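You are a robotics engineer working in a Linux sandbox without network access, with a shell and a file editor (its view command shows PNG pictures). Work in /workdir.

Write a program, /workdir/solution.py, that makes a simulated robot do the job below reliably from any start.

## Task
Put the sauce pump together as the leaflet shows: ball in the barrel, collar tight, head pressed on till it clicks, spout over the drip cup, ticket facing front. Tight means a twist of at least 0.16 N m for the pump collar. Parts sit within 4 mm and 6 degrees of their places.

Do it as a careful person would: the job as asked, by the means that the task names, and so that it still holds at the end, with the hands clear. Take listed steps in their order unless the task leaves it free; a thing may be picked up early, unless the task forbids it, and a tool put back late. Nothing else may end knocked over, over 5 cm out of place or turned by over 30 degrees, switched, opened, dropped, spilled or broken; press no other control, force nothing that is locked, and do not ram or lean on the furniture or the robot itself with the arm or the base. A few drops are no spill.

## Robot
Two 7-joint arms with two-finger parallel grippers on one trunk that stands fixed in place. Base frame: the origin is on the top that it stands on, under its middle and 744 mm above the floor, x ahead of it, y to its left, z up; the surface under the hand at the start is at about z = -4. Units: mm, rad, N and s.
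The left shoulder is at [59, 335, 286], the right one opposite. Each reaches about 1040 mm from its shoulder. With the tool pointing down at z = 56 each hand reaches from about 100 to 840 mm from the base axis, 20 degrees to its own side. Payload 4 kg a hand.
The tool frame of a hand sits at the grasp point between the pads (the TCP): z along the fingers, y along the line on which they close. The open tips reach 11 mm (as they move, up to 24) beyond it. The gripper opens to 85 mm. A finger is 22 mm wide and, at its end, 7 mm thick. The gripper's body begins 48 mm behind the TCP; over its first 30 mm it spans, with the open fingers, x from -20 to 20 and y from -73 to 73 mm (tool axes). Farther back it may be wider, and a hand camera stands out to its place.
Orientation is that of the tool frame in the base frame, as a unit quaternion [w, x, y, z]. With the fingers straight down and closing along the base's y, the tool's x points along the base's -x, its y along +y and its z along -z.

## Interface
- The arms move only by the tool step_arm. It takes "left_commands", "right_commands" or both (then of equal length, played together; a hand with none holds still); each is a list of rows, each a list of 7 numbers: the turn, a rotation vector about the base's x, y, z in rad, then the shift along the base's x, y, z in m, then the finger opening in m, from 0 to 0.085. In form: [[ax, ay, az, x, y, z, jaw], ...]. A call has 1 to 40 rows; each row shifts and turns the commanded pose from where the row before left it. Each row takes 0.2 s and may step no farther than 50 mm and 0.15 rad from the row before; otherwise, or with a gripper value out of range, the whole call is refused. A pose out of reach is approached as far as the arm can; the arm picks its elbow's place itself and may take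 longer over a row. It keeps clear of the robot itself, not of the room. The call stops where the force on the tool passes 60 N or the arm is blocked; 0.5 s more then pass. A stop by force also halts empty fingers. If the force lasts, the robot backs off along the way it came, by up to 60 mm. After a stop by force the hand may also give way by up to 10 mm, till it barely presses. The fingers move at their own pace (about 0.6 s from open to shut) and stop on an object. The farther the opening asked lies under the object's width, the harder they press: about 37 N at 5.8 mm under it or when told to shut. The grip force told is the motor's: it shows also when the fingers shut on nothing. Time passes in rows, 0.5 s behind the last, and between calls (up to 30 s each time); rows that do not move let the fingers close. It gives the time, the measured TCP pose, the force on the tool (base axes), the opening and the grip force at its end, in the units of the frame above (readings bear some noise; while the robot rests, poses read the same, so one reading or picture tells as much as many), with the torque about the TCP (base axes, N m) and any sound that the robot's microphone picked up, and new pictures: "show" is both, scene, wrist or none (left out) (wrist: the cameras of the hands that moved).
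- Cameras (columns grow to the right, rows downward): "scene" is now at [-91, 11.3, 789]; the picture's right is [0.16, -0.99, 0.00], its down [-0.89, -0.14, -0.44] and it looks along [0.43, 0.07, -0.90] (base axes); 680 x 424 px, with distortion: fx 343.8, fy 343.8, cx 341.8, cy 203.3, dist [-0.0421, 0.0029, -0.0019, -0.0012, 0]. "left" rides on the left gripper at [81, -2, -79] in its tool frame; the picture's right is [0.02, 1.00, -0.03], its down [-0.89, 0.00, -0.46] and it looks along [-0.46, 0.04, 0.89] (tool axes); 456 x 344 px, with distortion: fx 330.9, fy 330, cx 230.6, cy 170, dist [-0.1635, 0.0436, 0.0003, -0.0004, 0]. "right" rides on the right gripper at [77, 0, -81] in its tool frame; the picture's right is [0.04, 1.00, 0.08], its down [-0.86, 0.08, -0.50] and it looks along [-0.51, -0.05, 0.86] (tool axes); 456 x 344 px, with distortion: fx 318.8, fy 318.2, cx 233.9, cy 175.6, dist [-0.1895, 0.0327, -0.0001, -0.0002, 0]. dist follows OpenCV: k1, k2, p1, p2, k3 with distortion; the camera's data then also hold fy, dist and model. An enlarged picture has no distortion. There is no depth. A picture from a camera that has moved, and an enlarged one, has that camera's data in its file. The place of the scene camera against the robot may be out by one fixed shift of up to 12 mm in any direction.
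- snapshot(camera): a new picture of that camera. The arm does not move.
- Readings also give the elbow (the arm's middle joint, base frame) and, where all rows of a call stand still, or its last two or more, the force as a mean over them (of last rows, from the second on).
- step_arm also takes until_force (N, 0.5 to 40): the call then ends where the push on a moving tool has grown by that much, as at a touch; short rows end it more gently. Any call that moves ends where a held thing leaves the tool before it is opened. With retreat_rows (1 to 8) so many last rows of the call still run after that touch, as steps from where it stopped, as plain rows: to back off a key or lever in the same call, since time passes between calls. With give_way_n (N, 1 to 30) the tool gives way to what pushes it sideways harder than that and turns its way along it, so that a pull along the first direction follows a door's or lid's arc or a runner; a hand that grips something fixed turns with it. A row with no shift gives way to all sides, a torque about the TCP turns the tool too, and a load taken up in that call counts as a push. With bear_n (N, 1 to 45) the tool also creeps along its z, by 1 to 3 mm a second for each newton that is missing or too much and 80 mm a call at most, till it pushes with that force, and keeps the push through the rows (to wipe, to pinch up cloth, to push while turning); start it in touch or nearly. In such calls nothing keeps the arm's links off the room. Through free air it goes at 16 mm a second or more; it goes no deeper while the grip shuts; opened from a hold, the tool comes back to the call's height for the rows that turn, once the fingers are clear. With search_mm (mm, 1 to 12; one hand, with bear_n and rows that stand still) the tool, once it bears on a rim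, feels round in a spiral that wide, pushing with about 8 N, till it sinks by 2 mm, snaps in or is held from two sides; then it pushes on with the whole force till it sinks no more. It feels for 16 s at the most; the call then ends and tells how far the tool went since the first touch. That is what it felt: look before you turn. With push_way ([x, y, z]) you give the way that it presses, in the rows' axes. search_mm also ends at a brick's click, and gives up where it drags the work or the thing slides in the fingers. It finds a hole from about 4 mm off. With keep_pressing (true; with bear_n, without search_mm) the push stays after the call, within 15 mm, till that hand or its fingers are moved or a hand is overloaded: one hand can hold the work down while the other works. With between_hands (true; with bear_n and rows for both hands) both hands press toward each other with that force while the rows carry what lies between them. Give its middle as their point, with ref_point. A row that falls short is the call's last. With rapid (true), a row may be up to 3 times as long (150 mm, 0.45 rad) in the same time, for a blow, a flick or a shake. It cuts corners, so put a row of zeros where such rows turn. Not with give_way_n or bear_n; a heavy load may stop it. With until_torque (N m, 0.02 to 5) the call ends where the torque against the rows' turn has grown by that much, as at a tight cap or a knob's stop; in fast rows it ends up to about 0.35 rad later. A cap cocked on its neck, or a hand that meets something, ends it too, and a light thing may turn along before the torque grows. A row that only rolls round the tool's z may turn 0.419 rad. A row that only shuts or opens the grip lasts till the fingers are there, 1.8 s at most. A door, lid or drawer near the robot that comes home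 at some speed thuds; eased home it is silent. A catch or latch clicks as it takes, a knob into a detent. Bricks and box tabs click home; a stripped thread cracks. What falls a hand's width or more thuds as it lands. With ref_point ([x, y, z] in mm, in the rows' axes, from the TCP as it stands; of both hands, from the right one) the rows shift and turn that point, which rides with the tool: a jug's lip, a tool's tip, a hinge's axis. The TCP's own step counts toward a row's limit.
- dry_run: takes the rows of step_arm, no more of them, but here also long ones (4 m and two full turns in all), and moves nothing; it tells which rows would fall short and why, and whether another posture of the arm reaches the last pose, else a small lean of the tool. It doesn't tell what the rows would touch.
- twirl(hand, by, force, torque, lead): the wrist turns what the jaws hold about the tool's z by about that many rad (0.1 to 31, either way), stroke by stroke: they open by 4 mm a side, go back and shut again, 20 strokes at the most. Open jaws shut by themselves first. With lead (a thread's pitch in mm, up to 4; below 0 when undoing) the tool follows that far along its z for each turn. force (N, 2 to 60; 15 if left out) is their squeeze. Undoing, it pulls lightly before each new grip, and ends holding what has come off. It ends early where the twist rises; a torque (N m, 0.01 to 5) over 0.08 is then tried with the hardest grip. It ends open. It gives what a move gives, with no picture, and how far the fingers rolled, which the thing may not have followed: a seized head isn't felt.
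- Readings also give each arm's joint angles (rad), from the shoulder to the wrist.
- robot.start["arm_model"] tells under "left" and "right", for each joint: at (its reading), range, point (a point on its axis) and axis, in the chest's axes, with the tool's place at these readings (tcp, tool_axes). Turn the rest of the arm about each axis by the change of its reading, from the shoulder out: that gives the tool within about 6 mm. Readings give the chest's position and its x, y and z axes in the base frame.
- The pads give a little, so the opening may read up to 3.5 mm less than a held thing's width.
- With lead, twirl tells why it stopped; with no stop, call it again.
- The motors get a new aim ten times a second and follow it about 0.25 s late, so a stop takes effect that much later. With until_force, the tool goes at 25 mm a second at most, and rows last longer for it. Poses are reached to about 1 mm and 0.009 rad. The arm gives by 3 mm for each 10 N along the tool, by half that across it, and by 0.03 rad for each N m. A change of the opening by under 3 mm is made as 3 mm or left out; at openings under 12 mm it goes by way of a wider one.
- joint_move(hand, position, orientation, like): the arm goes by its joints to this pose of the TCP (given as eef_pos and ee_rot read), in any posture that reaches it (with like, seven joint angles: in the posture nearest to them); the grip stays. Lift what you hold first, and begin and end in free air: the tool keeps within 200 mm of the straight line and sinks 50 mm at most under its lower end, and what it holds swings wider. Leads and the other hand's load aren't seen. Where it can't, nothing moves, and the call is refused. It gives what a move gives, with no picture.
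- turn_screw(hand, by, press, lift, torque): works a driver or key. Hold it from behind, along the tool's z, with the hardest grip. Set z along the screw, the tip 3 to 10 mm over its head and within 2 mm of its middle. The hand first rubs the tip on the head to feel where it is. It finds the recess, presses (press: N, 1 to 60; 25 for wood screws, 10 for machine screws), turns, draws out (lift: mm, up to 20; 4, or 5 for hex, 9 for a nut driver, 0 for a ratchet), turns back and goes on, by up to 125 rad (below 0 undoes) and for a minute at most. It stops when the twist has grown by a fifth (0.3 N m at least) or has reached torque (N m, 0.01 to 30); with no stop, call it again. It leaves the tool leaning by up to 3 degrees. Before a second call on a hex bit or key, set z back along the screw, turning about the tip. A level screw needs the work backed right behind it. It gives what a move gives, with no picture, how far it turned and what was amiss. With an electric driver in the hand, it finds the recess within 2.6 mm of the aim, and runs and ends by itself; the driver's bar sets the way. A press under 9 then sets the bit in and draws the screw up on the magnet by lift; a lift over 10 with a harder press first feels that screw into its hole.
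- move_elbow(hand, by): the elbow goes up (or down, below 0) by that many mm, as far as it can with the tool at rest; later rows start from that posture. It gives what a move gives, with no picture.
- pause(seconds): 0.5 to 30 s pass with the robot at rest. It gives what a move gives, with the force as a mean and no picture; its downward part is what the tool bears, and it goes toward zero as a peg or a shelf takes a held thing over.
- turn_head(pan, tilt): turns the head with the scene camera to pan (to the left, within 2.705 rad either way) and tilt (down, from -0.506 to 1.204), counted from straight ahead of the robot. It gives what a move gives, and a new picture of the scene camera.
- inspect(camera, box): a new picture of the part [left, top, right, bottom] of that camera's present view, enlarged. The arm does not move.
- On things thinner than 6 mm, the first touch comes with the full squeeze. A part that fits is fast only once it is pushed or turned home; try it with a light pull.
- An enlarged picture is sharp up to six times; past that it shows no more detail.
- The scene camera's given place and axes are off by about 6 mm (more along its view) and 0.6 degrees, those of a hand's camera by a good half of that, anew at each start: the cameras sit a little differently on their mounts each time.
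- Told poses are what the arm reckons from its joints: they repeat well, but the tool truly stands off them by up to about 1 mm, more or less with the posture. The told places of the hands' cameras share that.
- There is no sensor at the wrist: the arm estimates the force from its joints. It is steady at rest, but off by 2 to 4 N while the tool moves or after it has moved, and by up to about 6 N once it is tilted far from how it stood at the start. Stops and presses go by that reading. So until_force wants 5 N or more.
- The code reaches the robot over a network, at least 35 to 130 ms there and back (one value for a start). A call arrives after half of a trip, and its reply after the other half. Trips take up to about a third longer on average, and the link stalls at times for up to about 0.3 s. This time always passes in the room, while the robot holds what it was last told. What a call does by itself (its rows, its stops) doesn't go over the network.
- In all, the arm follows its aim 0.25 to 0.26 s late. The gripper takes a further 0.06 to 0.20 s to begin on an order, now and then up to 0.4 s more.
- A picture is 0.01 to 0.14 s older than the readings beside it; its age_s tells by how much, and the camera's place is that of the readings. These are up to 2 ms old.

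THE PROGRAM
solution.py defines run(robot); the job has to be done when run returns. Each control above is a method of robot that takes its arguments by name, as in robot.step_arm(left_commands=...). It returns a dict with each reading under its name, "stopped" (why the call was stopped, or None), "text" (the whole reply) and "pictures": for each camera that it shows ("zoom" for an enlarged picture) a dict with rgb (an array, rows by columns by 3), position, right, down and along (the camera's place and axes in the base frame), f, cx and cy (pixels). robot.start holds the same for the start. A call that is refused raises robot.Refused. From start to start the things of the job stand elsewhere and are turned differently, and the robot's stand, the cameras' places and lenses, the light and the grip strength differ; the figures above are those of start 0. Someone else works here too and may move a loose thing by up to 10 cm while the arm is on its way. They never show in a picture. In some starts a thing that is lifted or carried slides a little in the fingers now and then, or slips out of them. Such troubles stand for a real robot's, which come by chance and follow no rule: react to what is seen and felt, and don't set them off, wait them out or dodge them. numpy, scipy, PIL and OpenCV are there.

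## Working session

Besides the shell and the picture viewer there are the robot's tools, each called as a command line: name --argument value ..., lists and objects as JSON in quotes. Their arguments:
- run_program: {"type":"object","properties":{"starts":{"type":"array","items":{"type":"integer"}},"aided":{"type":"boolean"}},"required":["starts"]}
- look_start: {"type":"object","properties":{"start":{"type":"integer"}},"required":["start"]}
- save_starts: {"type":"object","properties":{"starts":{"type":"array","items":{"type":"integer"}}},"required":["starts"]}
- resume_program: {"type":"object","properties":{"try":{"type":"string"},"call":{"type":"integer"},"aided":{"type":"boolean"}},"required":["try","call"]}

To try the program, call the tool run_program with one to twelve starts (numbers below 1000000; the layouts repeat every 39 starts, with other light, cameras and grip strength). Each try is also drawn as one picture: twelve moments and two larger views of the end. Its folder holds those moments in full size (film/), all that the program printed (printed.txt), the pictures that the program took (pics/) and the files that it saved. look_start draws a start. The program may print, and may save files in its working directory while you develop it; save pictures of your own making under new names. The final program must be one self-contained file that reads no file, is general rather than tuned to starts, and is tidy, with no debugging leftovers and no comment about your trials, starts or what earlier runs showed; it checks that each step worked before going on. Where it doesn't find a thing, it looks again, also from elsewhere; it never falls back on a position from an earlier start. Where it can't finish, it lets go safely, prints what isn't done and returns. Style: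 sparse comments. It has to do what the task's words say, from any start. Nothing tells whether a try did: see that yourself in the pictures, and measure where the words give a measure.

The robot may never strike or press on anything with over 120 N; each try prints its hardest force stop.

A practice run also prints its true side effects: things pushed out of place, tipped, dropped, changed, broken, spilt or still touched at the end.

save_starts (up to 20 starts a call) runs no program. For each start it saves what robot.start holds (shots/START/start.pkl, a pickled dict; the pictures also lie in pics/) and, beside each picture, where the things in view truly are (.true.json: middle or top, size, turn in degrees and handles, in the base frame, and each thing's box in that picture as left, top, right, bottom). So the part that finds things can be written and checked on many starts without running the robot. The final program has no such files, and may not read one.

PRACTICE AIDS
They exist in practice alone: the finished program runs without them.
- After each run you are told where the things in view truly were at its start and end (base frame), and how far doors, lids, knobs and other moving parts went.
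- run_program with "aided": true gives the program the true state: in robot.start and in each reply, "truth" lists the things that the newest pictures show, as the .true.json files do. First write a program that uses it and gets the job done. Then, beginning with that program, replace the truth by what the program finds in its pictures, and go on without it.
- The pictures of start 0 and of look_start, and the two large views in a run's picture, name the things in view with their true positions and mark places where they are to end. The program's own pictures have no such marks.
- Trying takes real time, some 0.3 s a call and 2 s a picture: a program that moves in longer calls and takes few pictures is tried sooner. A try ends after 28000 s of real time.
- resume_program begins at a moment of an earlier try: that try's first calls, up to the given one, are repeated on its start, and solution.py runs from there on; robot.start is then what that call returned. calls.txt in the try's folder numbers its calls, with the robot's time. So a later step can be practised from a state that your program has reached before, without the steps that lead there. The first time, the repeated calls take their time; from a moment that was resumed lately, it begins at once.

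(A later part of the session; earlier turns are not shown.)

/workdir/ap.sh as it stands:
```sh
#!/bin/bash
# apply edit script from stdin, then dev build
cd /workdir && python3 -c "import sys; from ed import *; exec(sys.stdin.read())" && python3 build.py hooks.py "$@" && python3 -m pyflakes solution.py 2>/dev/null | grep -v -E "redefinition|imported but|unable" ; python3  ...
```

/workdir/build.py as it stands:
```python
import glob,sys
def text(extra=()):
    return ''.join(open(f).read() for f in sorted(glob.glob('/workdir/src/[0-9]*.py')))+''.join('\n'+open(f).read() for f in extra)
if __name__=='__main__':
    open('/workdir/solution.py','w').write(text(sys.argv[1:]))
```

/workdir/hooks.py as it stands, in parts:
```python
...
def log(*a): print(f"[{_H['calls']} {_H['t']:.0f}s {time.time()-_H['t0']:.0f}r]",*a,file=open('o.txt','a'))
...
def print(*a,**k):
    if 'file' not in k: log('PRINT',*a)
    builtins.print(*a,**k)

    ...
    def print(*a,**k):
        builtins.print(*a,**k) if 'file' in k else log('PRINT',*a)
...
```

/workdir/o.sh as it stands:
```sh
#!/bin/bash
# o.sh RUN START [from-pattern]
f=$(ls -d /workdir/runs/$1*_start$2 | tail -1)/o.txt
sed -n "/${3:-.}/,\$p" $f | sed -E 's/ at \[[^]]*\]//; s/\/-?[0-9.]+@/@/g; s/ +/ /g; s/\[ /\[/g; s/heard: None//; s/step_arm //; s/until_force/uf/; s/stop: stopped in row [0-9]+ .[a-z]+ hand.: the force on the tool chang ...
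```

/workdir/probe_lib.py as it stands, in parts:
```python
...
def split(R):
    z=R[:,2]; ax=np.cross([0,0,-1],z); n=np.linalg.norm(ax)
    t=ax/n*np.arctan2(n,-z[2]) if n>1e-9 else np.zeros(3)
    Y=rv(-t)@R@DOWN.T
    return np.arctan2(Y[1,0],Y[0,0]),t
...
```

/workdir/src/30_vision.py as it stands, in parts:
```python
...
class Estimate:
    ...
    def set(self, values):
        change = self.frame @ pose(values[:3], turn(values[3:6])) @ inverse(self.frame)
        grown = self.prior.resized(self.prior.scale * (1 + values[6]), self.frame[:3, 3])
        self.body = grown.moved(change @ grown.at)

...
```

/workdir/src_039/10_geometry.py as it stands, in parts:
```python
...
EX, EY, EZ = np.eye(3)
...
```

```bash
cd /workdir && grep DROP runs/040_start94/o.txt | cut -c1-100; mv drop.json drop.off; mv resume.txt resume.off; cat >> hooks.py <<'EOF'

import warnings
warnings.showwarning=lambda msg,*a,**k:log('WARN',msg,[f'{f.name}:{f.lineno}' for f in traceback.extract_stack()[-7:-1]])
EOF
python3 build.py hooks.py; cat sm.sh ev.sh
```

```text
[183 217s 319r] DROP lid [303.  -57.3 175.7]
[267 310s 444r] DROP spring [301.8 -59.6 211.6]
[579 834s 1376r] DROP cup [ 179.9 -125.9  115.7]
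[742 1022s 1642r] DROP ticket [321.7 259.5 208.4]
#!/bin/bash
# one-line summaries of a run: last miss of each part, troubles
for d in /workdir/runs/$1_start*; do echo -n "${d##*start}: "; awk '/ miss /{m[$5]=$6"/"$7"/"$8; n[$5]++} /heard: snap/{s++} /rose to the torque/{t++} /left the tool/&&!/PRINT/{d++} /PRINT/{p++} END{split("pot lid barrel plunger collar head cup ticket",P," "); for(i=1;i<=8;i++) printf "%s%d %s ", substr(P[i],1,3), n[P[i]], m[P[i]]; printf "snap%d tight%d drops%d prints%d\n",s,t,d,p}' $d/o.txt; done
#!/bin/bash
for d in /workdir/runs/$1_start${2:-*}; do echo -n "${d##*start}: "; grep -E "DROP|FAIL|PRINT|left the tool" $d/o.txt | grep -v "on purpose" | sed -E 's/^\[([0-9]+)[^]]*\] /\1 /; s/DROP (\w+) \[.* ([0-9]+)\.[0-9]? *\]/DROP \1 z\2/; s/PRINT Trouble with the \w+: //; s/(FAIL \w+).*/\1/; s/ step_arm.*left the tool.*/SLIP/; s/the //g; s/there (was|is) //' | uniq -c -f1 | sed -E 's/^ *1 //; s/^ *([2-9]) /\1x /' | tr '\n' '|'; echo; done
```

run_program --starts '[117,118,119,120,121,122,123,88]'

```text
start 117: the program crashed; ended at 16 s after 19 calls; force stops 0; side effects: none; picture: runs/061_start117/film.png
truly, at the start (base frame, mm): square sauce pot middle [421.0, 352.0, 45.0], turned -25.0 degrees; sauce pot lid middle [225.0, 323.0, 10.0], turned -176.0 degrees; pump barrel middle [436.0, -41.0, 64.0], turned -121.0 degrees; valve ball middle [370.0, -92.0, 8.0], turned 73.0 degrees; pump spring middle [150.0, 214.0, 13.0], turned -60.0 degrees; pump plunger middle [396.0, -234.0, 29.0], turned -157.0 degrees; drip cup middle [205.0, -68.0, 8.0], turned -104.0 degrees; oyster sauce ticket middle [313.0, 524.0, 23.0], turned 71.0 degrees; pump collar middle [106.0, 84.0, 11.0], turned -159.0 degrees; pump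 head middle [284.0, -221.0, 9.0], turned -71.0 degrees; draining board middle [376.0, -82.0, 17.0], turned -90.0 degrees; ticket rest middle [313.0, 524.0, 3.0], turned -109.0 degrees; leaflet middle [600.0, 99.0, 132.0], turned -100.0 degrees; tasting cups carton middle [714.0, 576.0, 92.0], turned -100.0 degrees; tasting cups carton middle [572.0, -336.0, 92.0], turned -62.0 degrees
truly, at the end (base frame, mm): square sauce pot middle [421.0, 352.0, 45.0], turned -25.0 degrees; sauce pot lid middle [225.0, 323.0, 10.0], turned -176.0 degrees; pump barrel middle [436.0, -41.0, 64.0], turned -121.0 degrees; valve ball middle [370.0, -92.0, 8.0], turned 73.0 degrees; pump spring middle [150.0, 214.0, 13.0], turned -60.0 degrees; pump plunger middle [396.0, -234.0, 29.0], turned -157.0 degrees; drip cup middle [205.0, -68.0, 8.0], turned -104.0 degrees; oyster sauce ticket middle [313.0, 524.0, 23.0], turned 71.0 degrees; pump collar middle [106.0, 84.0, 11.0], turned -159.0 degrees; pump head middle [284.0, -221.0, 9.0], turned -71.0 degrees; ticket rest middle [313.0, 524.0, 3.0], turned -109.0 degrees
Traceback (most recent call last):
  File "solution.py", line 2352, in run
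    job.prepare()
    ~~~~~~~~~~~^^
  File "solution.py", line 2441, in <lambda>
    Job.prepare=lambda s:None if hasattr(s,'resumed') else _prepare(s)
                                                           ~~~~~~~~^^^
  File "solution.py", line 2320, in prepare
    self.sight.calibrate(self.sight.survey())
    ~~~~~~~~~~~~~~~~~~~~^^^^^^^^^^^^^^^^^^^^^
  File "solution.py", line 1724, in calibrate
    score, stand = (self.world.matches(overview, "stand", 0 * EZ, 0) + [(0, None)])[0]
                    ~~~~~~~~~~~~~~~~~~^^^^^^^^^^^^^^^^^^^^^^^^^^^^^^
TypeError: World.matches() takes 4 positional arguments but 5 were given

start 118: the program crashed; ended at 22 s after 20 calls; force stops 0; side effects: none; picture: runs/061_start118/film.png
truly, at the start (base frame, mm): square sauce pot middle [314.0, 216.0, 46.0], turned 136.0 degrees; sauce pot lid middle [114.0, 125.0, 8.0], turned 12.0 degrees; pump barrel middle [425.0, -206.0, 66.0], turned -109.0 degrees; valve ball middle [353.0, -202.0, 6.0], turned -14.0 degrees; pump spring middle [180.0, -37.0, 11.0], turned 175.0 degrees; pump plunger middle [474.0, -156.0, 28.0], turned 34.0 degrees; drip cup middle [168.0, -321.0, 7.0], turned -82.0 degrees; oyster sauce ticket middle [304.0, 388.0, 22.0], turned 96.0 degrees; pump collar middle [132.0, -93.0, 10.0], turned 0.0 degrees; pump head middle [356.0, -362.0, 7.0], turned -65.0 degrees; leaflet middle [524.0, 98.0, 125.0], turned -88.0 degrees; tasting cups carton middle [624.0, -438.0, 96.0], turned -95.0 degrees; draining board middle [375.0, -206.0, 16.0], turned -86.0 degrees
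truly, at the end (base frame, mm): square sauce pot middle [314.0, 216.0, 46.0], turned 136.0 degrees; sauce pot lid middle [114.0, 125.0, 8.0], turned 12.0 degrees; pump barrel middle [425.0, -206.0, 66.0], turned -109.0 degrees; valve ball middle [353.0, -202.0, 6.0], turned -14.0 degrees; pump spring middle [180.0, -37.0, 11.0], turned 175.0 degrees; pump plunger middle [474.0, -156.0, 28.0], turned 34.0 degrees; drip cup middle [168.0, -321.0, 7.0], turned -82.0 degrees; oyster sauce ticket middle [304.0, 388.0, 22.0], turned 96.0 degrees; pump collar middle [132.0, -93.0, 10.0], turned 0.0 degrees; pump head middle [356.0, -362.0, 7.0], turned -65.0 degrees; ticket rest middle [304.0, 388.0, 2.0], turned -84.0 degrees; child shirts carton middle [467.0, 853.0, 100.0], turned -89.0 degrees; tasting cups carton middle [574.0, 461.0, 96.0], turned -91.0 degrees
Traceback (most recent call last):
  File "solution.py", line 2352, in run
    job.prepare()
    ~~~~~~~~~~~^^
  File "solution.py", line 2441, in <lambda>
    Job.prepare=lambda s:None if hasattr(s,'resumed') else _prepare(s)
                                                           ~~~~~~~~^^^
  File "solution.py", line 2320, in prepare
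    self.sight.calibrate(self.sight.survey())
    ~~~~~~~~~~~~~~~~~~~~^^^^^^^^^^^^^^^^^^^^^
  File "solution.py", line 1724, in calibrate
    score, stand = (self.world.matches(overview, "stand", 0 * EZ, 0) + [(0, None)])[0]
                    ~~~~~~~~~~~~~~~~~~^^^^^^^^^^^^^^^^^^^^^^^^^^^^^^
TypeError: World.matches() takes 4 positional arguments but 5 were given

start 119: the program crashed; ended at 14 s after 18 calls; force stops 0; side effects: none; picture: runs/061_start119/film.png
truly, at the start (base frame, mm): square sauce pot middle [347.0, 99.0, 40.0], turned -106.0 degrees; sauce pot lid middle [131.0, 195.0, 5.0], turned 149.0 degrees; pump barrel middle [427.0, -222.0, 59.0], turned -99.0 degrees; pump spring middle [115.0, -72.0, 8.0], turned 66.0 degrees; pump plunger middle [411.0, -380.0, 24.0], turned -164.0 degrees; drip cup middle [176.0, -322.0, 4.0], turned 105.0 degrees; oyster sauce ticket middle [368.0, 256.0, 18.0], turned 142.0 degrees; pump collar middle [91.0, -220.0, 6.0], turned -105.0 degrees; pump head middle [269.0, -406.0, 4.0], turned -83.0 degrees; tasting cups carton middle [549.0, -517.0, 98.0], turned -76.0 degrees; leaflet middle [575.0, -99.0, 124.0], turned -95.0 degrees; draining board middle [355.0, -243.0, 13.0], turned -124.0 degrees
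truly, at the end (base frame, mm): square sauce pot middle [347.0, 99.0, 40.0], turned -106.0 degrees; sauce pot lid middle [131.0, 195.0, 5.0], turned 149.0 degrees; pump barrel middle [427.0, -222.0, 59.0], turned -99.0 degrees; valve ball middle [288.0, -265.0, 3.0], turned 107.0 degrees; pump spring middle [115.0, -72.0, 8.0], turned 66.0 degrees; pump plunger middle [411.0, -380.0, 24.0], turned -164.0 degrees; drip cup middle [176.0, -322.0, 4.0], turned 105.0 degrees; oyster sauce ticket middle [368.0, 256.0, 18.0], turned 142.0 degrees; pump collar middle [91.0, -220.0, 6.0], turned -105.0 degrees; pump head middle [269.0, -406.0, 4.0], turned -83.0 degrees; child shirts carton middle [494.0, 789.0, 98.0], turned -93.0 degrees; tasting cups carton middle [549.0, -517.0, 98.0], turned -76.0 degrees
Traceback (most recent call last):
  File "solution.py", line 2352, in run
    job.prepare()
    ~~~~~~~~~~~^^
  File "solution.py", line 2441, in <lambda>
    Job.prepare=lambda s:None if hasattr(s,'resumed') else _prepare(s)
                                                           ~~~~~~~~^^^
  File "solution.py", line 2320, in prepare
    self.sight.calibrate(self.sight.survey())
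    ~~~~~~~~~~~~~~~~~~~~^^^^^^^^^^^^^^^^^^^^^
  File "solution.py", line 1724, in calibrate
    score, stand = (self.world.matches(overview, "stand", 0 * EZ, 0) + [(0, None)])[0]
                    ~~~~~~~~~~~~~~~~~~^^^^^^^^^^^^^^^^^^^^^^^^^^^^^^
TypeError: World.matches() takes 4 positional arguments but 5 were given

start 120: the program crashed; ended at 16 s after 18 calls; force stops 0; side effects: none; picture: runs/061_start120/film.png
truly, at the start (base frame, mm): square sauce pot middle [406.0, 344.0, 49.0], turned 117.0 degrees; sauce pot lid middle [218.0, 387.0, 14.0], turned -13.0 degrees; pump barrel middle [325.0, -117.0, 68.0], turned -163.0 degrees; valve ball middle [227.0, -144.0, 14.0], turned -57.0 degrees; pump spring middle [93.0, 121.0, 16.0], turned -62.0 degrees; pump plunger middle [239.0, -13.0, 32.0], turned 165.0 degrees; drip cup middle [145.0, -30.0, 12.0], turned 118.0 degrees; oyster sauce ticket middle [335.0, 524.0, 27.0], turned 113.0 degrees; pump collar middle [92.0, -126.0, 15.0], turned -119.0 degrees; pump head middle [82.0, -233.0, 13.0], turned -77.0 degrees; tasting cups carton middle [569.0, 585.0, 107.0], turned -128.0 degrees; leaflet middle [502.0, 40.0, 123.0], turned -91.0 degrees; draining board middle [278.0, -121.0, 21.0], turned -100.0 degrees; ticket rest middle [335.0, 524.0, 7.0], turned -67.0 degrees; tasting cups carton middle [538.0, -338.0, 107.0], turned -102.0 degrees
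truly, at the end (base frame, mm): square sauce pot middle [406.0, 344.0, 49.0], turned 117.0 degrees; sauce pot lid middle [218.0, 387.0, 14.0], turned -13.0 degrees; pump barrel middle [325.0, -117.0, 68.0], turned -163.0 degrees; valve ball middle [227.0, -144.0, 14.0], turned -57.0 degrees; pump spring middle [93.0, 121.0, 16.0], turned -62.0 degrees; pump plunger middle [239.0, -13.0, 32.0], turned 165.0 degrees; drip cup middle [145.0, -30.0, 12.0], turned 118.0 degrees; oyster sauce ticket middle [335.0, 524.0, 27.0], turned 113.0 degrees; pump collar middle [92.0, -126.0, 15.0], turned -119.0 degrees; pump head middle [82.0, -233.0, 13.0], turned -77.0 degrees; ticket rest middle [335.0, 524.0, 7.0], turned -67.0 degrees; tasting cups carton middle [569.0, 585.0, 107.0], turned -128.0 degrees
Traceback (most recent call last):
  File "solution.py", line 2352, in run
    job.prepare()
    ~~~~~~~~~~~^^
  File "solution.py", line 2441, in <lambda>
    Job.prepare=lambda s:None if hasattr(s,'resumed') else _prepare(s)
                                                           ~~~~~~~~^^^
  File "solution.py", line 2320, in prepare
    self.sight.calibrate(self.sight.survey())
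    ~~~~~~~~~~~~~~~~~~~~^^^^^^^^^^^^^^^^^^^^^
  File "solution.py", line 1724, in calibrate
    score, stand = (self.world.matches(overview, "stand", 0 * EZ, 0) + [(0, None)])[0]
                    ~~~~~~~~~~~~~~~~~~^^^^^^^^^^^^^^^^^^^^^^^^^^^^^^
TypeError: World.matches() takes 4 positional arguments but 5 were given

start 121: the program crashed; ended at 14 s after 18 calls; force stops 0; side effects: none; picture: runs/061_start121/film.png
truly, at the start (base frame, mm): square sauce pot middle [377.0, 2.0, 45.0], turned 30.0 degrees; sauce pot lid middle [99.0, -113.0, 10.0], turned -93.0 degrees; pump barrel middle [405.0, -392.0, 64.0], turned -157.0 degrees; valve ball middle [344.0, -379.0, 8.0], turned 178.0 degrees; pump spring middle [490.0, -194.0, 13.0], turned 150.0 degrees; pump plunger middle [291.0, -535.0, 29.0], turned -174.0 degrees; drip cup middle [236.0, -466.0, 9.0], turned -99.0 degrees; oyster sauce ticket middle [384.0, 211.0, 23.0], turned 80.0 degrees; pump collar middle [204.0, -321.0, 11.0], turned -103.0 degrees; pump head middle [421.0, -572.0, 9.0], turned -24.0 degrees; leaflet middle [627.0, -127.0, 139.0], turned -88.0 degrees; draining board middle [389.0, -387.0, 18.0], turned -92.0 degrees; tasting cups carton middle [693.0, -583.0, 92.0], turned -94.0 degrees
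truly, at the end (base frame, mm): square sauce pot middle [377.0, 2.0, 45.0], turned 30.0 degrees; sauce pot lid middle [99.0, -113.0, 10.0], turned -93.0 degrees; pump barrel middle [405.0, -392.0, 64.0], turned -157.0 degrees; valve ball middle [344.0, -379.0, 8.0], turned 178.0 degrees; pump spring middle [490.0, -194.0, 13.0], turned 150.0 degrees; pump plunger middle [291.0, -535.0, 29.0], turned -174.0 degrees; drip cup middle [236.0, -466.0, 9.0], turned -99.0 degrees; oyster sauce ticket middle [384.0, 211.0, 23.0], turned 80.0 degrees; pump collar middle [204.0, -321.0, 11.0], turned -103.0 degrees; pump head middle [421.0, -572.0, 9.0], turned -24.0 degrees; child shirts carton middle [485.0, 673.0, 94.0], turned -87.0 degrees; folded red t-shirt middle [40.0, 794.0, 48.0], turned -86.0 degrees; folded red t-shirt middle [36.0, 795.0, 27.0], turned -85.0 degrees; folded red t-shirt middle [35.0, 790.0, 7.0], turned -87.0 degrees; draining board middle [389.0, -387.0, 18.0], turned -92.0 degrees
Traceback (most recent call last):
  File "solution.py", line 2352, in run
    job.prepare()
    ~~~~~~~~~~~^^
  File "solution.py", line 2441, in <lambda>
    Job.prepare=lambda s:None if hasattr(s,'resumed') else _prepare(s)
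                                                           ~~~~~~~~^^^
  File "solution.py", line 2320, in prepare
    self.sight.calibrate(self.sight.survey())
    ~~~~~~~~~~~~~~~~~~~~^^^^^^^^^^^^^^^^^^^^^
  File "solution.py", line 1724, in calibrate
    score, stand = (self.world.matches(overview, "stand", 0 * EZ, 0) + [(0, None)])[0]
                    ~~~~~~~~~~~~~~~~~~^^^^^^^^^^^^^^^^^^^^^^^^^^^^^^
TypeError: World.matches() takes 4 positional arguments but 5 were given

start 122: the program crashed; ended at 22 s after 21 calls; force stops 0; side effects: none; picture: runs/061_start122/film.png
truly, at the start (base frame, mm): square sauce pot middle [415.0, 289.0, 47.0], turned -160.0 degrees; sauce pot lid middle [104.0, 170.0, 12.0], turned -126.0 degrees; pump barrel middle [460.0, -193.0, 67.0], turned 145.0 degrees; valve ball middle [380.0, -206.0, 10.0], turned 132.0 degrees; pump spring middle [485.0, -88.0, 15.0], turned -113.0 degrees; pump plunger middle [307.0, -70.0, 36.0], turned 146.0 degrees; drip cup middle [220.0, -20.0, 10.0], turned -86.0 degrees; oyster sauce ticket middle [357.0, 409.0, 25.0], turned 111.0 degrees; pump collar middle [104.0, -197.0, 13.0], turned -83.0 degrees; pump head middle [243.0, -384.0, 11.0], turned 62.0 degrees; leaflet middle [627.0, 24.0, 124.0], turned -93.0 degrees; draining board middle [399.0, -202.0, 19.0], turned -90.0 degrees; tasting cups carton middle [672.0, -385.0, 92.0], turned -89.0 degrees; ticket rest middle [357.0, 409.0, 5.0], turned -69.0 degrees
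truly, at the end (base frame, mm): square sauce pot middle [415.0, 289.0, 47.0], turned -160.0 degrees; sauce pot lid middle [104.0, 170.0, 12.0], turned -126.0 degrees; pump barrel middle [460.0, -193.0, 67.0], turned 145.0 degrees; valve ball middle [380.0, -206.0, 10.0], turned 132.0 degrees; pump spring middle [485.0, -88.0, 15.0], turned -113.0 degrees; pump plunger middle [307.0, -70.0, 36.0], turned 146.0 degrees; drip cup middle [220.0, -20.0, 10.0], turned -86.0 degrees; oyster sauce ticket middle [357.0, 409.0, 25.0], turned 111.0 degrees; pump collar middle [104.0, -197.0, 13.0], turned -83.0 degrees; pump head middle [243.0, -384.0, 11.0], turned 62.0 degrees; ticket rest middle [357.0, 409.0, 5.0], turned -69.0 degrees
Traceback (most recent call last):
  File "solution.py", line 2352, in run
    job.prepare()
    ~~~~~~~~~~~^^
  File "solution.py", line 2441, in <lambda>
    Job.prepare=lambda s:None if hasattr(s,'resumed') else _prepare(s)
                                                           ~~~~~~~~^^^
  File "solution.py", line 2320, in prepare
    self.sight.calibrate(self.sight.survey())
    ~~~~~~~~~~~~~~~~~~~~^^^^^^^^^^^^^^^^^^^^^
  File "solution.py", line 1724, in calibrate
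    score, stand = (self.world.matches(overview, "stand", 0 * EZ, 0) + [(0, None)])[0]
                    ~~~~~~~~~~~~~~~~~~^^^^^^^^^^^^^^^^^^^^^^^^^^^^^^
TypeError: World.matches() takes 4 positional arguments but 5 were given

start 123: the program crashed; ended at 20 s after 19 calls; force stops 0; side effects: none; picture: runs/061_start123/film.png
truly, at the start (base frame, mm): square sauce pot middle [669.0, 129.0, 44.0], turned -102.0 degrees; sauce pot lid middle [389.0, 341.0, 7.0], turned 119.0 degrees; pump barrel middle [289.0, -74.0, 64.0], turned 73.0 degrees; pump spring middle [374.0, 200.0, 16.0], turned -114.0 degrees; pump plunger middle [340.0, -112.0, 27.0], turned -41.0 degrees; drip cup middle [113.0, -117.0, 6.0], turned -117.0 degrees; oyster sauce ticket middle [670.0, 355.0, 21.0], turned 88.0 degrees; pump collar middle [143.0, 40.0, 8.0], turned -94.0 degrees; pump head middle [218.0, -224.0, 6.0], turned -167.0 degrees; leaflet middle [517.0, -143.0, 128.0], turned -123.0 degrees; draining board middle [250.0, -57.0, 15.0], turned -137.0 degrees; tasting cups carton middle [291.0, -434.0, 95.0], turned -119.0 degrees; ticket rest middle [670.0, 355.0, 0.0], turned -92.0 degrees
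truly, at the end (base frame, mm): square sauce pot middle [669.0, 129.0, 44.0], turned -102.0 degrees; sauce pot lid middle [389.0, 341.0, 7.0], turned 119.0 degrees; pump barrel middle [289.0, -74.0, 64.0], turned 73.0 degrees; valve ball middle [191.0, -40.0, 5.0], turned -84.0 degrees; pump spring middle [374.0, 200.0, 16.0], turned -114.0 degrees; pump plunger middle [340.0, -112.0, 27.0], turned -41.0 degrees; drip cup middle [113.0, -117.0, 6.0], turned -117.0 degrees; oyster sauce ticket middle [670.0, 355.0, 21.0], turned 88.0 degrees; pump collar middle [143.0, 40.0, 8.0], turned -94.0 degrees; pump head middle [218.0, -224.0, 6.0], turned -167.0 degrees; tasting cups carton middle [291.0, -434.0, 95.0], turned -119.0 degrees
Traceback (most recent call last):
  File "solution.py", line 2352, in run
    job.prepare()
    ~~~~~~~~~~~^^
  File "solution.py", line 2441, in <lambda>
    Job.prepare=lambda s:None if hasattr(s,'resumed') else _prepare(s)
                                                           ~~~~~~~~^^^
  File "solution.py", line 2320, in prepare
    self.sight.calibrate(self.sight.survey())
    ~~~~~~~~~~~~~~~~~~~~^^^^^^^^^^^^^^^^^^^^^
  File "solution.py", line 1724, in calibrate
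    score, stand = (self.world.matches(overview, "stand", 0 * EZ, 0) + [(0, None)])[0]
                    ~~~~~~~~~~~~~~~~~~^^^^^^^^^^^^^^^^^^^^^^^^^^^^^^
TypeError: World.matches() takes 4 positional arguments but 5 were given

start 88: the program crashed; ended at 15 s after 18 calls; force stops 0; side effects: none; picture: runs/061_start88/film.png
truly, at the start (base frame, mm): square sauce pot middle [433.0, 541.0, 42.0], turned 113.0 degrees; sauce pot lid middle [278.0, 335.0, 6.0], turned 5.0 degrees; pump barrel middle [439.0, -48.0, 61.0], turned -68.0 degrees; valve ball middle [359.0, -85.0, 5.0], turned 8.0 degrees; pump spring middle [152.0, 9.0, 9.0], turned -106.0 degrees; pump plunger middle [319.0, 125.0, 31.0], turned -132.0 degrees; drip cup middle [153.0, -135.0, 5.0], turned -72.0 degrees; pump collar middle [358.0, 178.0, 13.0], turned 61.0 degrees; pump head middle [363.0, -236.0, 6.0], turned -77.0 degrees; tasting cups carton middle [577.0, 628.0, 89.0], turned -71.0 degrees; draining board middle [391.0, -62.0, 14.0], turned -77.0 degrees; leaflet middle [597.0, 102.0, 126.0], turned -86.0 degrees
truly, at the end (base frame, mm): square sauce pot middle [433.0, 541.0, 42.0], turned 113.0 degrees; sauce pot lid middle [278.0, 335.0, 6.0], turned 5.0 degrees; pump barrel middle [439.0, -48.0, 61.0], turned -68.0 degrees; valve ball middle [359.0, -85.0, 5.0], turned 8.0 degrees; pump spring middle [152.0, 9.0, 9.0], turned -106.0 degrees; pump plunger middle [319.0, 125.0, 31.0], turned -132.0 degrees; drip cup middle [153.0, -135.0, 5.0], turned -72.0 degrees; oyster sauce ticket middle [145.0, 477.0, 20.0], turned 74.0 degrees; pump collar middle [358.0, 178.0, 13.0], turned 61.0 degrees; pump head middle [363.0, -236.0, 6.0],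 turned -77.0 degrees; ticket rest middle [145.0, 477.0, 0.0], turned -106.0 degrees; tasting cups carton middle [577.0, 628.0, 89.0], turned -71.0 degrees
Traceback (most recent call last):
  File "solution.py", line 2352, in run
    job.prepare()
    ~~~~~~~~~~~^^
  File "solution.py", line 2441, in <lambda>
    Job.prepare=lambda s:None if hasattr(s,'resumed') else _prepare(s)
                                                           ~~~~~~~~^^^
  File "solution.py", line 2320, in prepare
    self.sight.calibrate(self.sight.survey())
    ~~~~~~~~~~~~~~~~~~~~^^^^^^^^^^^^^^^^^^^^^
  File "solution.py", line 1724, in calibrate
    score, stand = (self.world.matches(overview, "stand", 0 * EZ, 0) + [(0, None)])[0]
                    ~~~~~~~~~~~~~~~~~~^^^^^^^^^^^^^^^^^^^^^^^^^^^^^^
TypeError: World.matches() takes 4 positional arguments but 5 were given
```

```bash
cd /workdir && ./ap.sh <<'EOF'
sub('60','''"stand", 0 * EZ, 0) +''','''"stand", 0 * EZ) +''')
EOF
cat > lint.py <<'EOF'
import ast,builtins,build,symtable
src=build.text(); tree=ast.parse(src)
defs={}
for n in ast.walk(tree):
    if isinstance(n,ast.ClassDef):
        for f in n.body:
            if isinstance(f,ast.FunctionDef): f.method=True; defs.setdefault(n.name if f.name=='__init__' else f.name,[]).append(f)
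for n in ast.walk(tree):
    if isinstance(n,ast.FunctionDef) and not hasattr(n,'method'): n.method=False; defs.setdefault(n.name,[]).append(n)
for c in ast.walk(tree):
    if isinstance(c,ast.Call):
        name=getattr(c.func,'attr',getattr(c.func,'id',None))
        if isinstance(c.func,ast.Attribute) and getattr(c.func.value,'id','') in('np','cv2','itertools'): continue
        if name in defs and not any(isinstance(a,ast.Starred) for a in c.args):
            def ok(f):
                a=[x.arg for x in f.args.args][f.method:]; need=a[:len(a)-len(f.args.defaults)]; kw=[k.arg for k in c.keywords]
                return (len(c.args)<=len(a) or f.args.vararg) and (None in kw or all(x in kw for x in need[len(c.args):])) and (f.args.kwarg or all(k in a or k is None for k in kw))
            if not any(map(ok,defs[name])): print('ARITY',c.lineno,ast.unparse(c)[:100])
top=symtable.symtable(src,'s','exec'); G={s.get_name() for s in top.get_symbols() if s.is_assigned() or s.is_imported() or s.is_namespace()}
def walk(t):
    for s in t.get_symbols():
        if s.is_global() and s.is_referenced() and s.get_name() not in G and not hasattr(builtins,s.get_name()): print('UNDEF',t.get_name(),s.get_name())
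    for c in t.get_children(): walk(c)
walk(top)
used={getattr(n,'attr',None) or n.id for n in ast.walk(tree) if isinstance(n,(ast.Attribute,ast.Name)) and isinstance(n.ctx,ast.Load)}
print('unused',[n for n in set(defs)|G if n not in used and not n.startswith('__')])
stored={n.attr for n in ast.walk(tree) if isinstance(n,ast.Attribute) and isinstance(n.ctx,ast.Store)}
print('stored only',stored-used)
print('self attrs unknown',{n.attr for n in ast.walk(tree) if isinstance(n,ast.Attribute) and ast.unparse(n.value) in('self','self.world','self.sight','self.mover','self.rig','arm','body','picture','seat','step','mover')}-stored-set(defs))
for f in ast.walk(tree):
    if isinstance(f,ast.FunctionDef):
        L={n.id for n in ast.walk(f) if isinstance(n,ast.Name) and isinstance(n.ctx,ast.Load)}
        S={n.id for n in ast.walk(f) if isinstance(n,ast.Name) and isinstance(n.ctx,ast.Store)}|{a.arg for a in f.args.args}
        if S-L-{'_','self'}: print('unused local',f.name,S-L-{'_','self'})
print('lines',src.count('\n'),'longest',max(map(len,src.split('\n'))))
EOF
python3 lint.py
```

```text
ARITY 1967 set()
ARITY 2355 ', '.join((part for part in PARTS if part not in job.done))
UNDEF top self
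UNDEF push log
UNDEF line_up log
UNDEF insert log
UNDEF advance log
unused []
stored only set()
self attrs unknown {'ALOFT', 'CLEAR', 'part', 'catch', 'SURE', 'LIKELY', 'WAYS', 'ROOM', 'place', 'parent'}
lines 2357 longest 127
```

run_program --starts '[117,118,119,120,121,122,123,88]'

```text
start 117: the program ran to its end; ended at 516 s after 456 calls; force stops 0; side effects: none; picture: runs/062_start117/film.png
truly, at the start (base frame, mm): square sauce pot middle [421.0, 352.0, 45.0], turned -25.0 degrees; sauce pot lid middle [225.0, 323.0, 10.0], turned -176.0 degrees; pump barrel middle [436.0, -41.0, 64.0], turned -121.0 degrees; valve ball middle [370.0, -92.0, 8.0], turned 73.0 degrees; pump spring middle [150.0, 214.0, 13.0], turned -60.0 degrees; pump plunger middle [396.0, -234.0, 29.0], turned -157.0 degrees; drip cup middle [205.0, -68.0, 8.0], turned -104.0 degrees; oyster sauce ticket middle [313.0, 524.0, 23.0], turned 71.0 degrees; pump collar middle [106.0, 84.0, 11.0], turned -159.0 degrees; pump head middle [284.0, -221.0, 9.0], turned -71.0 degrees; draining board middle [376.0, -82.0, 17.0], turned -90.0 degrees; ticket rest middle [313.0, 524.0, 3.0], turned -109.0 degrees; leaflet middle [600.0, 99.0, 132.0], turned -100.0 degrees; tasting cups carton middle [714.0, 576.0, 92.0], turned -100.0 degrees; tasting cups carton middle [572.0, -336.0, 92.0], turned -62.0 degrees
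truly, at the end (base frame, mm): square sauce pot middle [369.0, 166.0, 51.0], turned -98.0 degrees; sauce pot lid middle [369.0, 167.0, 109.0], turned 172.0 degrees; pump plunger middle [369.0, 167.0, 152.0], turned -134.0 degrees; drip cup middle [277.0, 176.0, 14.0], turned 55.0 degrees; oyster sauce ticket middle [313.0, 74.0, 25.0], turned -96.0 degrees; pump collar middle [369.0, 167.0, 127.0], turned 172.0 degrees; pump head middle [329.0, 171.0, 190.0], turned -95.0 degrees; ticket rest middle [314.0, 524.0, 3.0], turned -109.0 degrees

start 118: the program ran to its end; ended at 714 s after 620 calls; force stops 0; side effects: none; picture: runs/062_start118/film.png
truly, at the start (base frame, mm): square sauce pot middle [314.0, 216.0, 46.0], turned 136.0 degrees; sauce pot lid middle [114.0, 125.0, 8.0], turned 12.0 degrees; pump barrel middle [425.0, -206.0, 66.0], turned -109.0 degrees; valve ball middle [353.0, -202.0, 6.0], turned -14.0 degrees; pump spring middle [180.0, -37.0, 11.0], turned 175.0 degrees; pump plunger middle [474.0, -156.0, 28.0], turned 34.0 degrees; drip cup middle [168.0, -321.0, 7.0], turned -82.0 degrees; oyster sauce ticket middle [304.0, 388.0, 22.0], turned 96.0 degrees; pump collar middle [132.0, -93.0, 10.0], turned 0.0 degrees; pump head middle [356.0, -362.0, 7.0], turned -65.0 degrees; leaflet middle [524.0, 98.0, 125.0], turned -88.0 degrees; tasting cups carton middle [624.0, -438.0, 96.0], turned -95.0 degrees; draining board middle [375.0, -206.0, 16.0], turned -86.0 degrees
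truly, at the end (base frame, mm): square sauce pot middle [345.0, 36.0, 52.0], turned -179.0 degrees; sauce pot lid middle [346.0, 37.0, 113.0], turned 1.0 degrees; pump plunger middle [347.0, 36.0, 159.0], turned 34.0 degrees; drip cup middle [247.0, 31.0, 13.0], turned 76.0 degrees; oyster sauce ticket middle [301.0, -71.0, 24.0], turned -87.0 degrees; pump collar middle [346.0, 37.0, 132.0], turned -24.0 degrees; pump head middle [304.0, 34.0, 198.0], turned -86.0 degrees; ticket rest middle [303.0, 388.0, 2.0], turned -84.0 degrees; child shirts carton middle [467.0, 853.0, 100.0], turned -89.0 degrees; tasting cups carton middle [574.0, 461.0, 96.0], turned -91.0 degrees
Trouble with the pot: it slipped out of the fingers.
Trouble with the plunger: it slipped out of the fingers.
Trouble with the plunger: it slipped out of the fingers.

start 119: the program ran to its end; ended at 666 s after 571 calls; force stops 0; side effects: none; picture: runs/062_start119/film.png
truly, at the start (base frame, mm): square sauce pot middle [347.0, 99.0, 40.0], turned -106.0 degrees; sauce pot lid middle [131.0, 195.0, 5.0], turned 149.0 degrees; pump barrel middle [427.0, -222.0, 59.0], turned -99.0 degrees; pump spring middle [115.0, -72.0, 8.0], turned 66.0 degrees; pump plunger middle [411.0, -380.0, 24.0], turned -164.0 degrees; drip cup middle [176.0, -322.0, 4.0], turned 105.0 degrees; oyster sauce ticket middle [368.0, 256.0, 18.0], turned 142.0 degrees; pump collar middle [91.0, -220.0, 6.0], turned -105.0 degrees; pump head middle [269.0, -406.0, 4.0], turned -83.0 degrees; tasting cups carton middle [549.0, -517.0, 98.0], turned -76.0 degrees; leaflet middle [575.0, -99.0, 124.0], turned -95.0 degrees; draining board middle [355.0, -243.0, 13.0], turned -124.0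 degrees
truly, at the end (base frame, mm): square sauce pot middle [313.0, -20.0, 46.0], turned -93.0 degrees; sauce pot lid middle [313.0, -19.0, 103.0], turned 178.0 degrees; pump barrel middle [313.0, -20.0, 69.0], turned -101.0 degrees; pump plunger middle [313.0, -20.0, 145.0], turned -167.0 degrees; drip cup middle [221.0, -18.0, 9.0], turned -77.0 degrees; oyster sauce ticket middle [264.0, -115.0, 20.0], turned -91.0 degrees; pump collar middle [313.0, -19.0, 120.0], turned -140.0 degrees; pump head middle [273.0, -20.0, 181.0], turned -90.0 degrees; child shirts carton middle [494.0, 789.0, 98.0], turned -93.0 degrees; tasting cups carton middle [549.0, -517.0, 98.0], turned -76.0 degrees

start 120: the program ran to its end; ended at 625 s after 506 calls; force stops 0; side effects: none; picture: runs/062_start120/film.png
truly, at the start (base frame, mm): square sauce pot middle [406.0, 344.0, 49.0], turned 117.0 degrees; sauce pot lid middle [218.0, 387.0, 14.0], turned -13.0 degrees; pump barrel middle [325.0, -117.0, 68.0], turned -163.0 degrees; valve ball middle [227.0, -144.0, 14.0], turned -57.0 degrees; pump spring middle [93.0, 121.0, 16.0], turned -62.0 degrees; pump plunger middle [239.0, -13.0, 32.0], turned 165.0 degrees; drip cup middle [145.0, -30.0, 12.0], turned 118.0 degrees; oyster sauce ticket middle [335.0, 524.0, 27.0], turned 113.0 degrees; pump collar middle [92.0, -126.0, 15.0], turned -119.0 degrees; pump head middle [82.0, -233.0, 13.0], turned -77.0 degrees; tasting cups carton middle [569.0, 585.0, 107.0], turned -128.0 degrees; leaflet middle [502.0, 40.0, 123.0], turned -91.0 degrees; draining board middle [278.0, -121.0, 21.0], turned -100.0 degrees; ticket rest middle [335.0, 524.0, 7.0], turned -67.0 degrees; tasting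 cups carton middle [538.0, -338.0, 107.0], turned -102.0 degrees
truly, at the end (base frame, mm): square sauce pot middle [291.0, 167.0, 55.0], turned 175.0 degrees; sauce pot lid middle [291.0, 167.0, 112.0], turned -5.0 degrees; pump plunger middle [291.0, 167.0, 156.0], turned 158.0 degrees; drip cup middle [200.0, 173.0, 18.0], turned -50.0 degrees; oyster sauce ticket middle [239.0, 72.0, 29.0], turned -93.0 degrees; pump collar middle [291.0, 167.0, 130.0], turned 51.0 degrees; pump head middle [251.0, 170.0, 192.0], turned -94.0 degrees; ticket rest middle [335.0, 524.0, 7.0], turned -67.0 degrees; tasting cups carton middle [569.0, 585.0, 107.0], turned -128.0 degrees

start 121: the program ran to its end; ended at 623 s after 519 calls; force stops 0; side effects: none; picture: runs/062_start121/film.png
truly, at the start (base frame, mm): square sauce pot middle [377.0, 2.0, 45.0], turned 30.0 degrees; sauce pot lid middle [99.0, -113.0, 10.0], turned -93.0 degrees; pump barrel middle [405.0, -392.0, 64.0], turned -157.0 degrees; valve ball middle [344.0, -379.0, 8.0], turned 178.0 degrees; pump spring middle [490.0, -194.0, 13.0], turned 150.0 degrees; pump plunger middle [291.0, -535.0, 29.0], turned -174.0 degrees; drip cup middle [236.0, -466.0, 9.0], turned -99.0 degrees; oyster sauce ticket middle [384.0, 211.0, 23.0], turned 80.0 degrees; pump collar middle [204.0, -321.0, 11.0], turned -103.0 degrees; pump head middle [421.0, -572.0, 9.0], turned -24.0 degrees; leaflet middle [627.0, -127.0, 139.0], turned -88.0 degrees; draining board middle [389.0, -387.0, 18.0], turned -92.0 degrees; tasting cups carton middle [693.0, -583.0, 92.0], turned -94.0 degrees
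truly, at the end (base frame, mm): square sauce pot middle [381.0, -149.0, 50.0], turned 2.0 degrees; sauce pot lid middle [380.0, -149.0, 107.0], turned -87.0 degrees; pump spring middle [381.0, -148.0, 101.0], turned 145.0 degrees; pump plunger middle [381.0, -149.0, 150.0], turned -168.0 degrees; drip cup middle [291.0, -156.0, 14.0], turned 25.0 degrees; oyster sauce ticket middle [342.0, -248.0, 25.0], turned -86.0 degrees; pump collar middle [380.0, -149.0, 125.0], turned -115.0 degrees; pump head middle [341.0, -152.0, 186.0], turned -85.0 degrees; child shirts carton middle [485.0, 673.0, 94.0], turned -87.0 degrees; folded red t-shirt middle [40.0, 794.0, 48.0], turned -86.0 degrees; folded red t-shirt middle [36.0, 795.0, 27.0], turned -85.0 degrees; folded red t-shirt middle [35.0, 790.0, 7.0], turned -87.0 degrees; draining board middle [389.0, -387.0, 18.0], turned -92.0 degrees

start 122: the program ran to its end; ended at 554 s after 504 calls; force stops 0; side effects: none; picture: runs/062_start122/film.png
truly, at the start (base frame, mm): square sauce pot middle [415.0, 289.0, 47.0], turned -160.0 degrees; sauce pot lid middle [104.0, 170.0, 12.0], turned -126.0 degrees; pump barrel middle [460.0, -193.0, 67.0], turned 145.0 degrees; valve ball middle [380.0, -206.0, 10.0], turned 132.0 degrees; pump spring middle [485.0, -88.0, 15.0], turned -113.0 degrees; pump plunger middle [307.0, -70.0, 36.0], turned 146.0 degrees; drip cup middle [220.0, -20.0, 10.0], turned -86.0 degrees; oyster sauce ticket middle [357.0, 409.0, 25.0], turned 111.0 degrees; pump collar middle [104.0, -197.0, 13.0], turned -83.0 degrees; pump head middle [243.0, -384.0, 11.0], turned 62.0 degrees; leaflet middle [627.0, 24.0, 124.0], turned -93.0 degrees; draining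 board middle [399.0, -202.0, 19.0], turned -90.0 degrees; tasting cups carton middle [672.0, -385.0, 92.0], turned -89.0 degrees; ticket rest middle [357.0, 409.0, 5.0], turned -69.0 degrees
truly, at the end (base frame, mm): square sauce pot middle [374.0, 54.0, 53.0], turned 178.0 degrees; sauce pot lid middle [374.0, 54.0, 112.0], turned -92.0 degrees; pump barrel middle [374.0, 53.0, 77.0], turned 144.0 degrees; pump spring middle [373.0, 53.0, 105.0], turned -129.0 degrees; pump plunger middle [374.0, 53.0, 155.0], turned 145.0 degrees; drip cup middle [281.0, 55.0, 16.0], turned -42.0 degrees; oyster sauce ticket middle [326.0, -45.0, 27.0], turned -91.0 degrees; pump collar middle [374.0, 54.0, 130.0], turned -171.0 degrees; pump head middle [334.0, 54.0, 195.0], turned -91.0 degrees; ticket rest middle [357.0, 408.0, 5.0], turned -69.0 degrees
Trouble with the spring: the fingers did not get hold of the spring.

start 123: the program ran to its end; ended at 638 s after 562 calls; force stops 0; side effects: none; picture: runs/062_start123/film.png
truly, at the start (base frame, mm): square sauce pot middle [669.0, 129.0, 44.0], turned -102.0 degrees; sauce pot lid middle [389.0, 341.0, 7.0], turned 119.0 degrees; pump barrel middle [289.0, -74.0, 64.0], turned 73.0 degrees; pump spring middle [374.0, 200.0, 16.0], turned -114.0 degrees; pump plunger middle [340.0, -112.0, 27.0], turned -41.0 degrees; drip cup middle [113.0, -117.0, 6.0], turned -117.0 degrees; oyster sauce ticket middle [670.0, 355.0, 21.0], turned 88.0 degrees; pump collar middle [143.0, 40.0, 8.0], turned -94.0 degrees; pump head middle [218.0, -224.0, 6.0], turned -167.0 degrees; leaflet middle [517.0, -143.0, 128.0], turned -123.0 degrees; draining board middle [250.0, -57.0, 15.0], turned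 -137.0 degrees; tasting cups carton middle [291.0, -434.0, 95.0], turned -119.0 degrees; ticket rest middle [670.0, 355.0, 0.0], turned -92.0 degrees
truly, at the end (base frame, mm): square sauce pot middle [399.0, 114.0, 50.0], turned -42.0 degrees; sauce pot lid middle [398.0, 114.0, 110.0], turned 139.0 degrees; pump spring middle [398.0, 115.0, 103.0], turned -116.0 degrees; pump plunger middle [398.0, 114.0, 155.0], turned -51.0 degrees; drip cup middle [324.0, 175.0, 12.0], turned 53.0 degrees; oyster sauce ticket middle [296.0, 67.0, 23.0], turned -130.0 degrees; pump collar middle [398.0, 114.0, 129.0], turned 155.0 degrees; pump head middle [365.0, 141.0, 192.0], turned -130.0 degrees; tasting cups carton middle [291.0, -434.0, 95.0], turned -119.0 degrees
Trouble with the cup: there is no clear way for the right hand.

start 88: the program ran to its end; ended at 839 s after 629 calls; force stops 0; side effects: none; picture: runs/062_start88/film.png
truly, at the start (base frame, mm): square sauce pot middle [433.0, 541.0, 42.0], turned 113.0 degrees; sauce pot lid middle [278.0, 335.0, 6.0], turned 5.0 degrees; pump barrel middle [439.0, -48.0, 61.0], turned -68.0 degrees; valve ball middle [359.0, -85.0, 5.0], turned 8.0 degrees; pump spring middle [152.0, 9.0, 9.0], turned -106.0 degrees; pump plunger middle [319.0, 125.0, 31.0], turned -132.0 degrees; drip cup middle [153.0, -135.0, 5.0], turned -72.0 degrees; pump collar middle [358.0, 178.0, 13.0], turned 61.0 degrees; pump head middle [363.0, -236.0, 6.0], turned -77.0 degrees; tasting cups carton middle [577.0, 628.0, 89.0], turned -71.0 degrees; draining board middle [391.0, -62.0, 14.0], turned -77.0 degrees; leaflet middle [597.0, 102.0, 126.0], turned -86.0 degrees
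truly, at the end (base frame, mm): square sauce pot middle [350.0, 161.0, 47.0], turned 5.0 degrees; sauce pot lid middle [349.0, 160.0, 105.0], turned 5.0 degrees; pump plunger middle [350.0, 161.0, 148.0], turned -134.0 degrees; drip cup middle [258.0, 150.0, 11.0], turned 100.0 degrees; oyster sauce ticket middle [315.0, 58.0, 22.0], turned -83.0 degrees; pump collar middle [349.0, 160.0, 123.0], turned -167.0 degrees; pump head middle [310.0, 156.0, 185.0], turned -84.0 degrees; ticket rest middle [145.0, 477.0, 0.0], turned -106.0 degrees; tasting cups carton middle [577.0, 628.0, 89.0], turned -71.0 degrees
```

```bash
cd /workdir && ./sm.sh 062; ./ev.sh 062; grep -h WARN runs/062*/o.txt | cut -c1-250 | sort | uniq | head -5; grep -c JOINT runs/062*/o.txt; grep -h END runs/062*/o.txt; cp -r src src_062; cat r.sh
```

```text
117: pot2 0.8/0.2/0.3 lid2 0.6/0.3/0.5 bar2 0.2/-0.1/1.6 plu2 0.6/0.1/0.3 col3 0.4/-0.6/0.2 hea3 1.0/1.1/2.1 cup3 0.5/-0.0/0.0 tic3 1.0/-0.2/0.8 snap1 tight1 drops0 prints0
118: pot3 1.6/-0.1/0.4 lid2 0.5/0.6/0.2 bar2 0.6/0.0/0.6 plu4 0.7/0.5/0.2 col3 0.6/-1.0/0.2 hea3 1.5/1.0/0.5 cup3 0.6/0.3/0.1 tic3 1.2/0.2/1.1 snap1 tight1 drops3 prints3
119: pot3 2.1/2.6/0.8 lid2 0.6/0.5/0.3 bar2 0.9/0.5/0.9 plu2 0.6/0.1/0.2 col3 0.3/-0.4/0.4 hea4 2.0/0.3/1.1 cup3 1.4/0.1/0.1 tic3 1.6/-0.2/0.3 snap1 tight1 drops0 prints0
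120: pot2 1.0/-0.0/0.6 lid2 0.7/0.5/0.1 bar2 0.8/-0.4/0.5 plu2 0.7/0.9/0.0 col4 0.5/0.2/0.5 hea4 0.7/0.4/0.7 cup3 1.7/0.1/0.3 tic3 0.8/0.1/0.5 snap1 tight1 drops0 prints0
121: pot2 0.7/-0.0/0.3 lid2 0.6/0.3/0.3 bar2 0.7/0.3/0.5 plu2 0.8/0.3/0.4 col4 0.5/0.4/0.3 hea4 1.8/0.7/0.6 cup3 1.3/0.2/0.2 tic3 0.9/-0.1/0.7 snap1 tight1 drops0 prints0
122: pot2 0.8/-0.0/0.5 lid2 0.5/0.3/0.3 bar2 0.4/0.0/0.9 plu2 0.5/0.1/0.4 col3 0.3/-0.5/0.3 hea3 2.3/0.3/3.0 cup3 0.6/0.1/0.0 tic3 1.4/0.2/0.9 snap1 tight1 drops0 prints1
123: pot2 0.3/-0.5/0.3 lid2 0.2/-0.0/0.2 bar2 0.5/-0.0/2.4 plu2 0.4/0.2/0.1 col3 0.4/-0.2/0.4 hea4 2.5/0.5/2.0 cup3 2.2/-0.1/0.5 tic5 2.6/-0.4/0.3 snap1 tight1 drops0 prints1
88: pot2 0.9/-0.1/0.3 lid2 0.2/0.8/0.3 bar2 0.8/0.5/0.1 plu2 1.6/0.3/0.2 col3 1.2/0.2/0.2 hea4 1.1/1.3/0.9 cup3 0.5/0.1/0.2 tic4 0.8/-0.1/0.4 snap1 tight1 drops0 prints0
117: 
118: 127  SLIP|127 it slipped out of fingers.|334  SLIP|334 it slipped out of fingers.|382  SLIP|382 it slipped out of fingers.|
119: 
120: 
121: 
122: 253 fingers did not get hold of spring.|
123: 457 no clear way for right hand.|
88: 
[118 103s 226r] WARN Mean of empty slice. ['matches:1094', 'overlaps:1051', '<genexpr>:1051', 'mean:3860', '_mean:124', '_showwarnmsg:110']
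[118 103s 226r] WARN invalid value encountered in scalar divide ['matches:1094', 'overlaps:1051', '<genexpr>:1051', 'mean:3860', '_mean:144', '_showwarnmsg:110']
runs/062_start117/o.txt:0
runs/062_start118/o.txt:0
runs/062_start119/o.txt:0
runs/062_start120/o.txt:0
runs/062_start121/o.txt:0
runs/062_start122/o.txt:0
runs/062_start123/o.txt:0
runs/062_start88/o.txt:0
[456 514s 999r] END maxrss 336 cpu 65
[620 713s 1353r] END maxrss 364 cpu 129
[571 666s 1228r] END maxrss 352 cpu 93
[506 623s 1196r] END maxrss 350 cpu 68
[519 622s 1184r] END maxrss 348 cpu 71
[504 553s 1049r] END maxrss 333 cpu 66
[562 637s 1238r] END maxrss 338 cpu 83
[629 838s 1617r] END maxrss 338 cpu 291
#!/bin/bash
# r.sh RUN START from to : log lines between calls
W=${W:-130} /workdir/o.sh $1 $2 | awk -v a=$3 -v b=$4 '{n=substr($1,2)+0} n>=a&&n<=b' | sed -E 's/^\[([0-9]+)[^]]*\]/\1/; s/PRINT Trouble with the /!/; s/ err \[.*//' | uniq -f1
```

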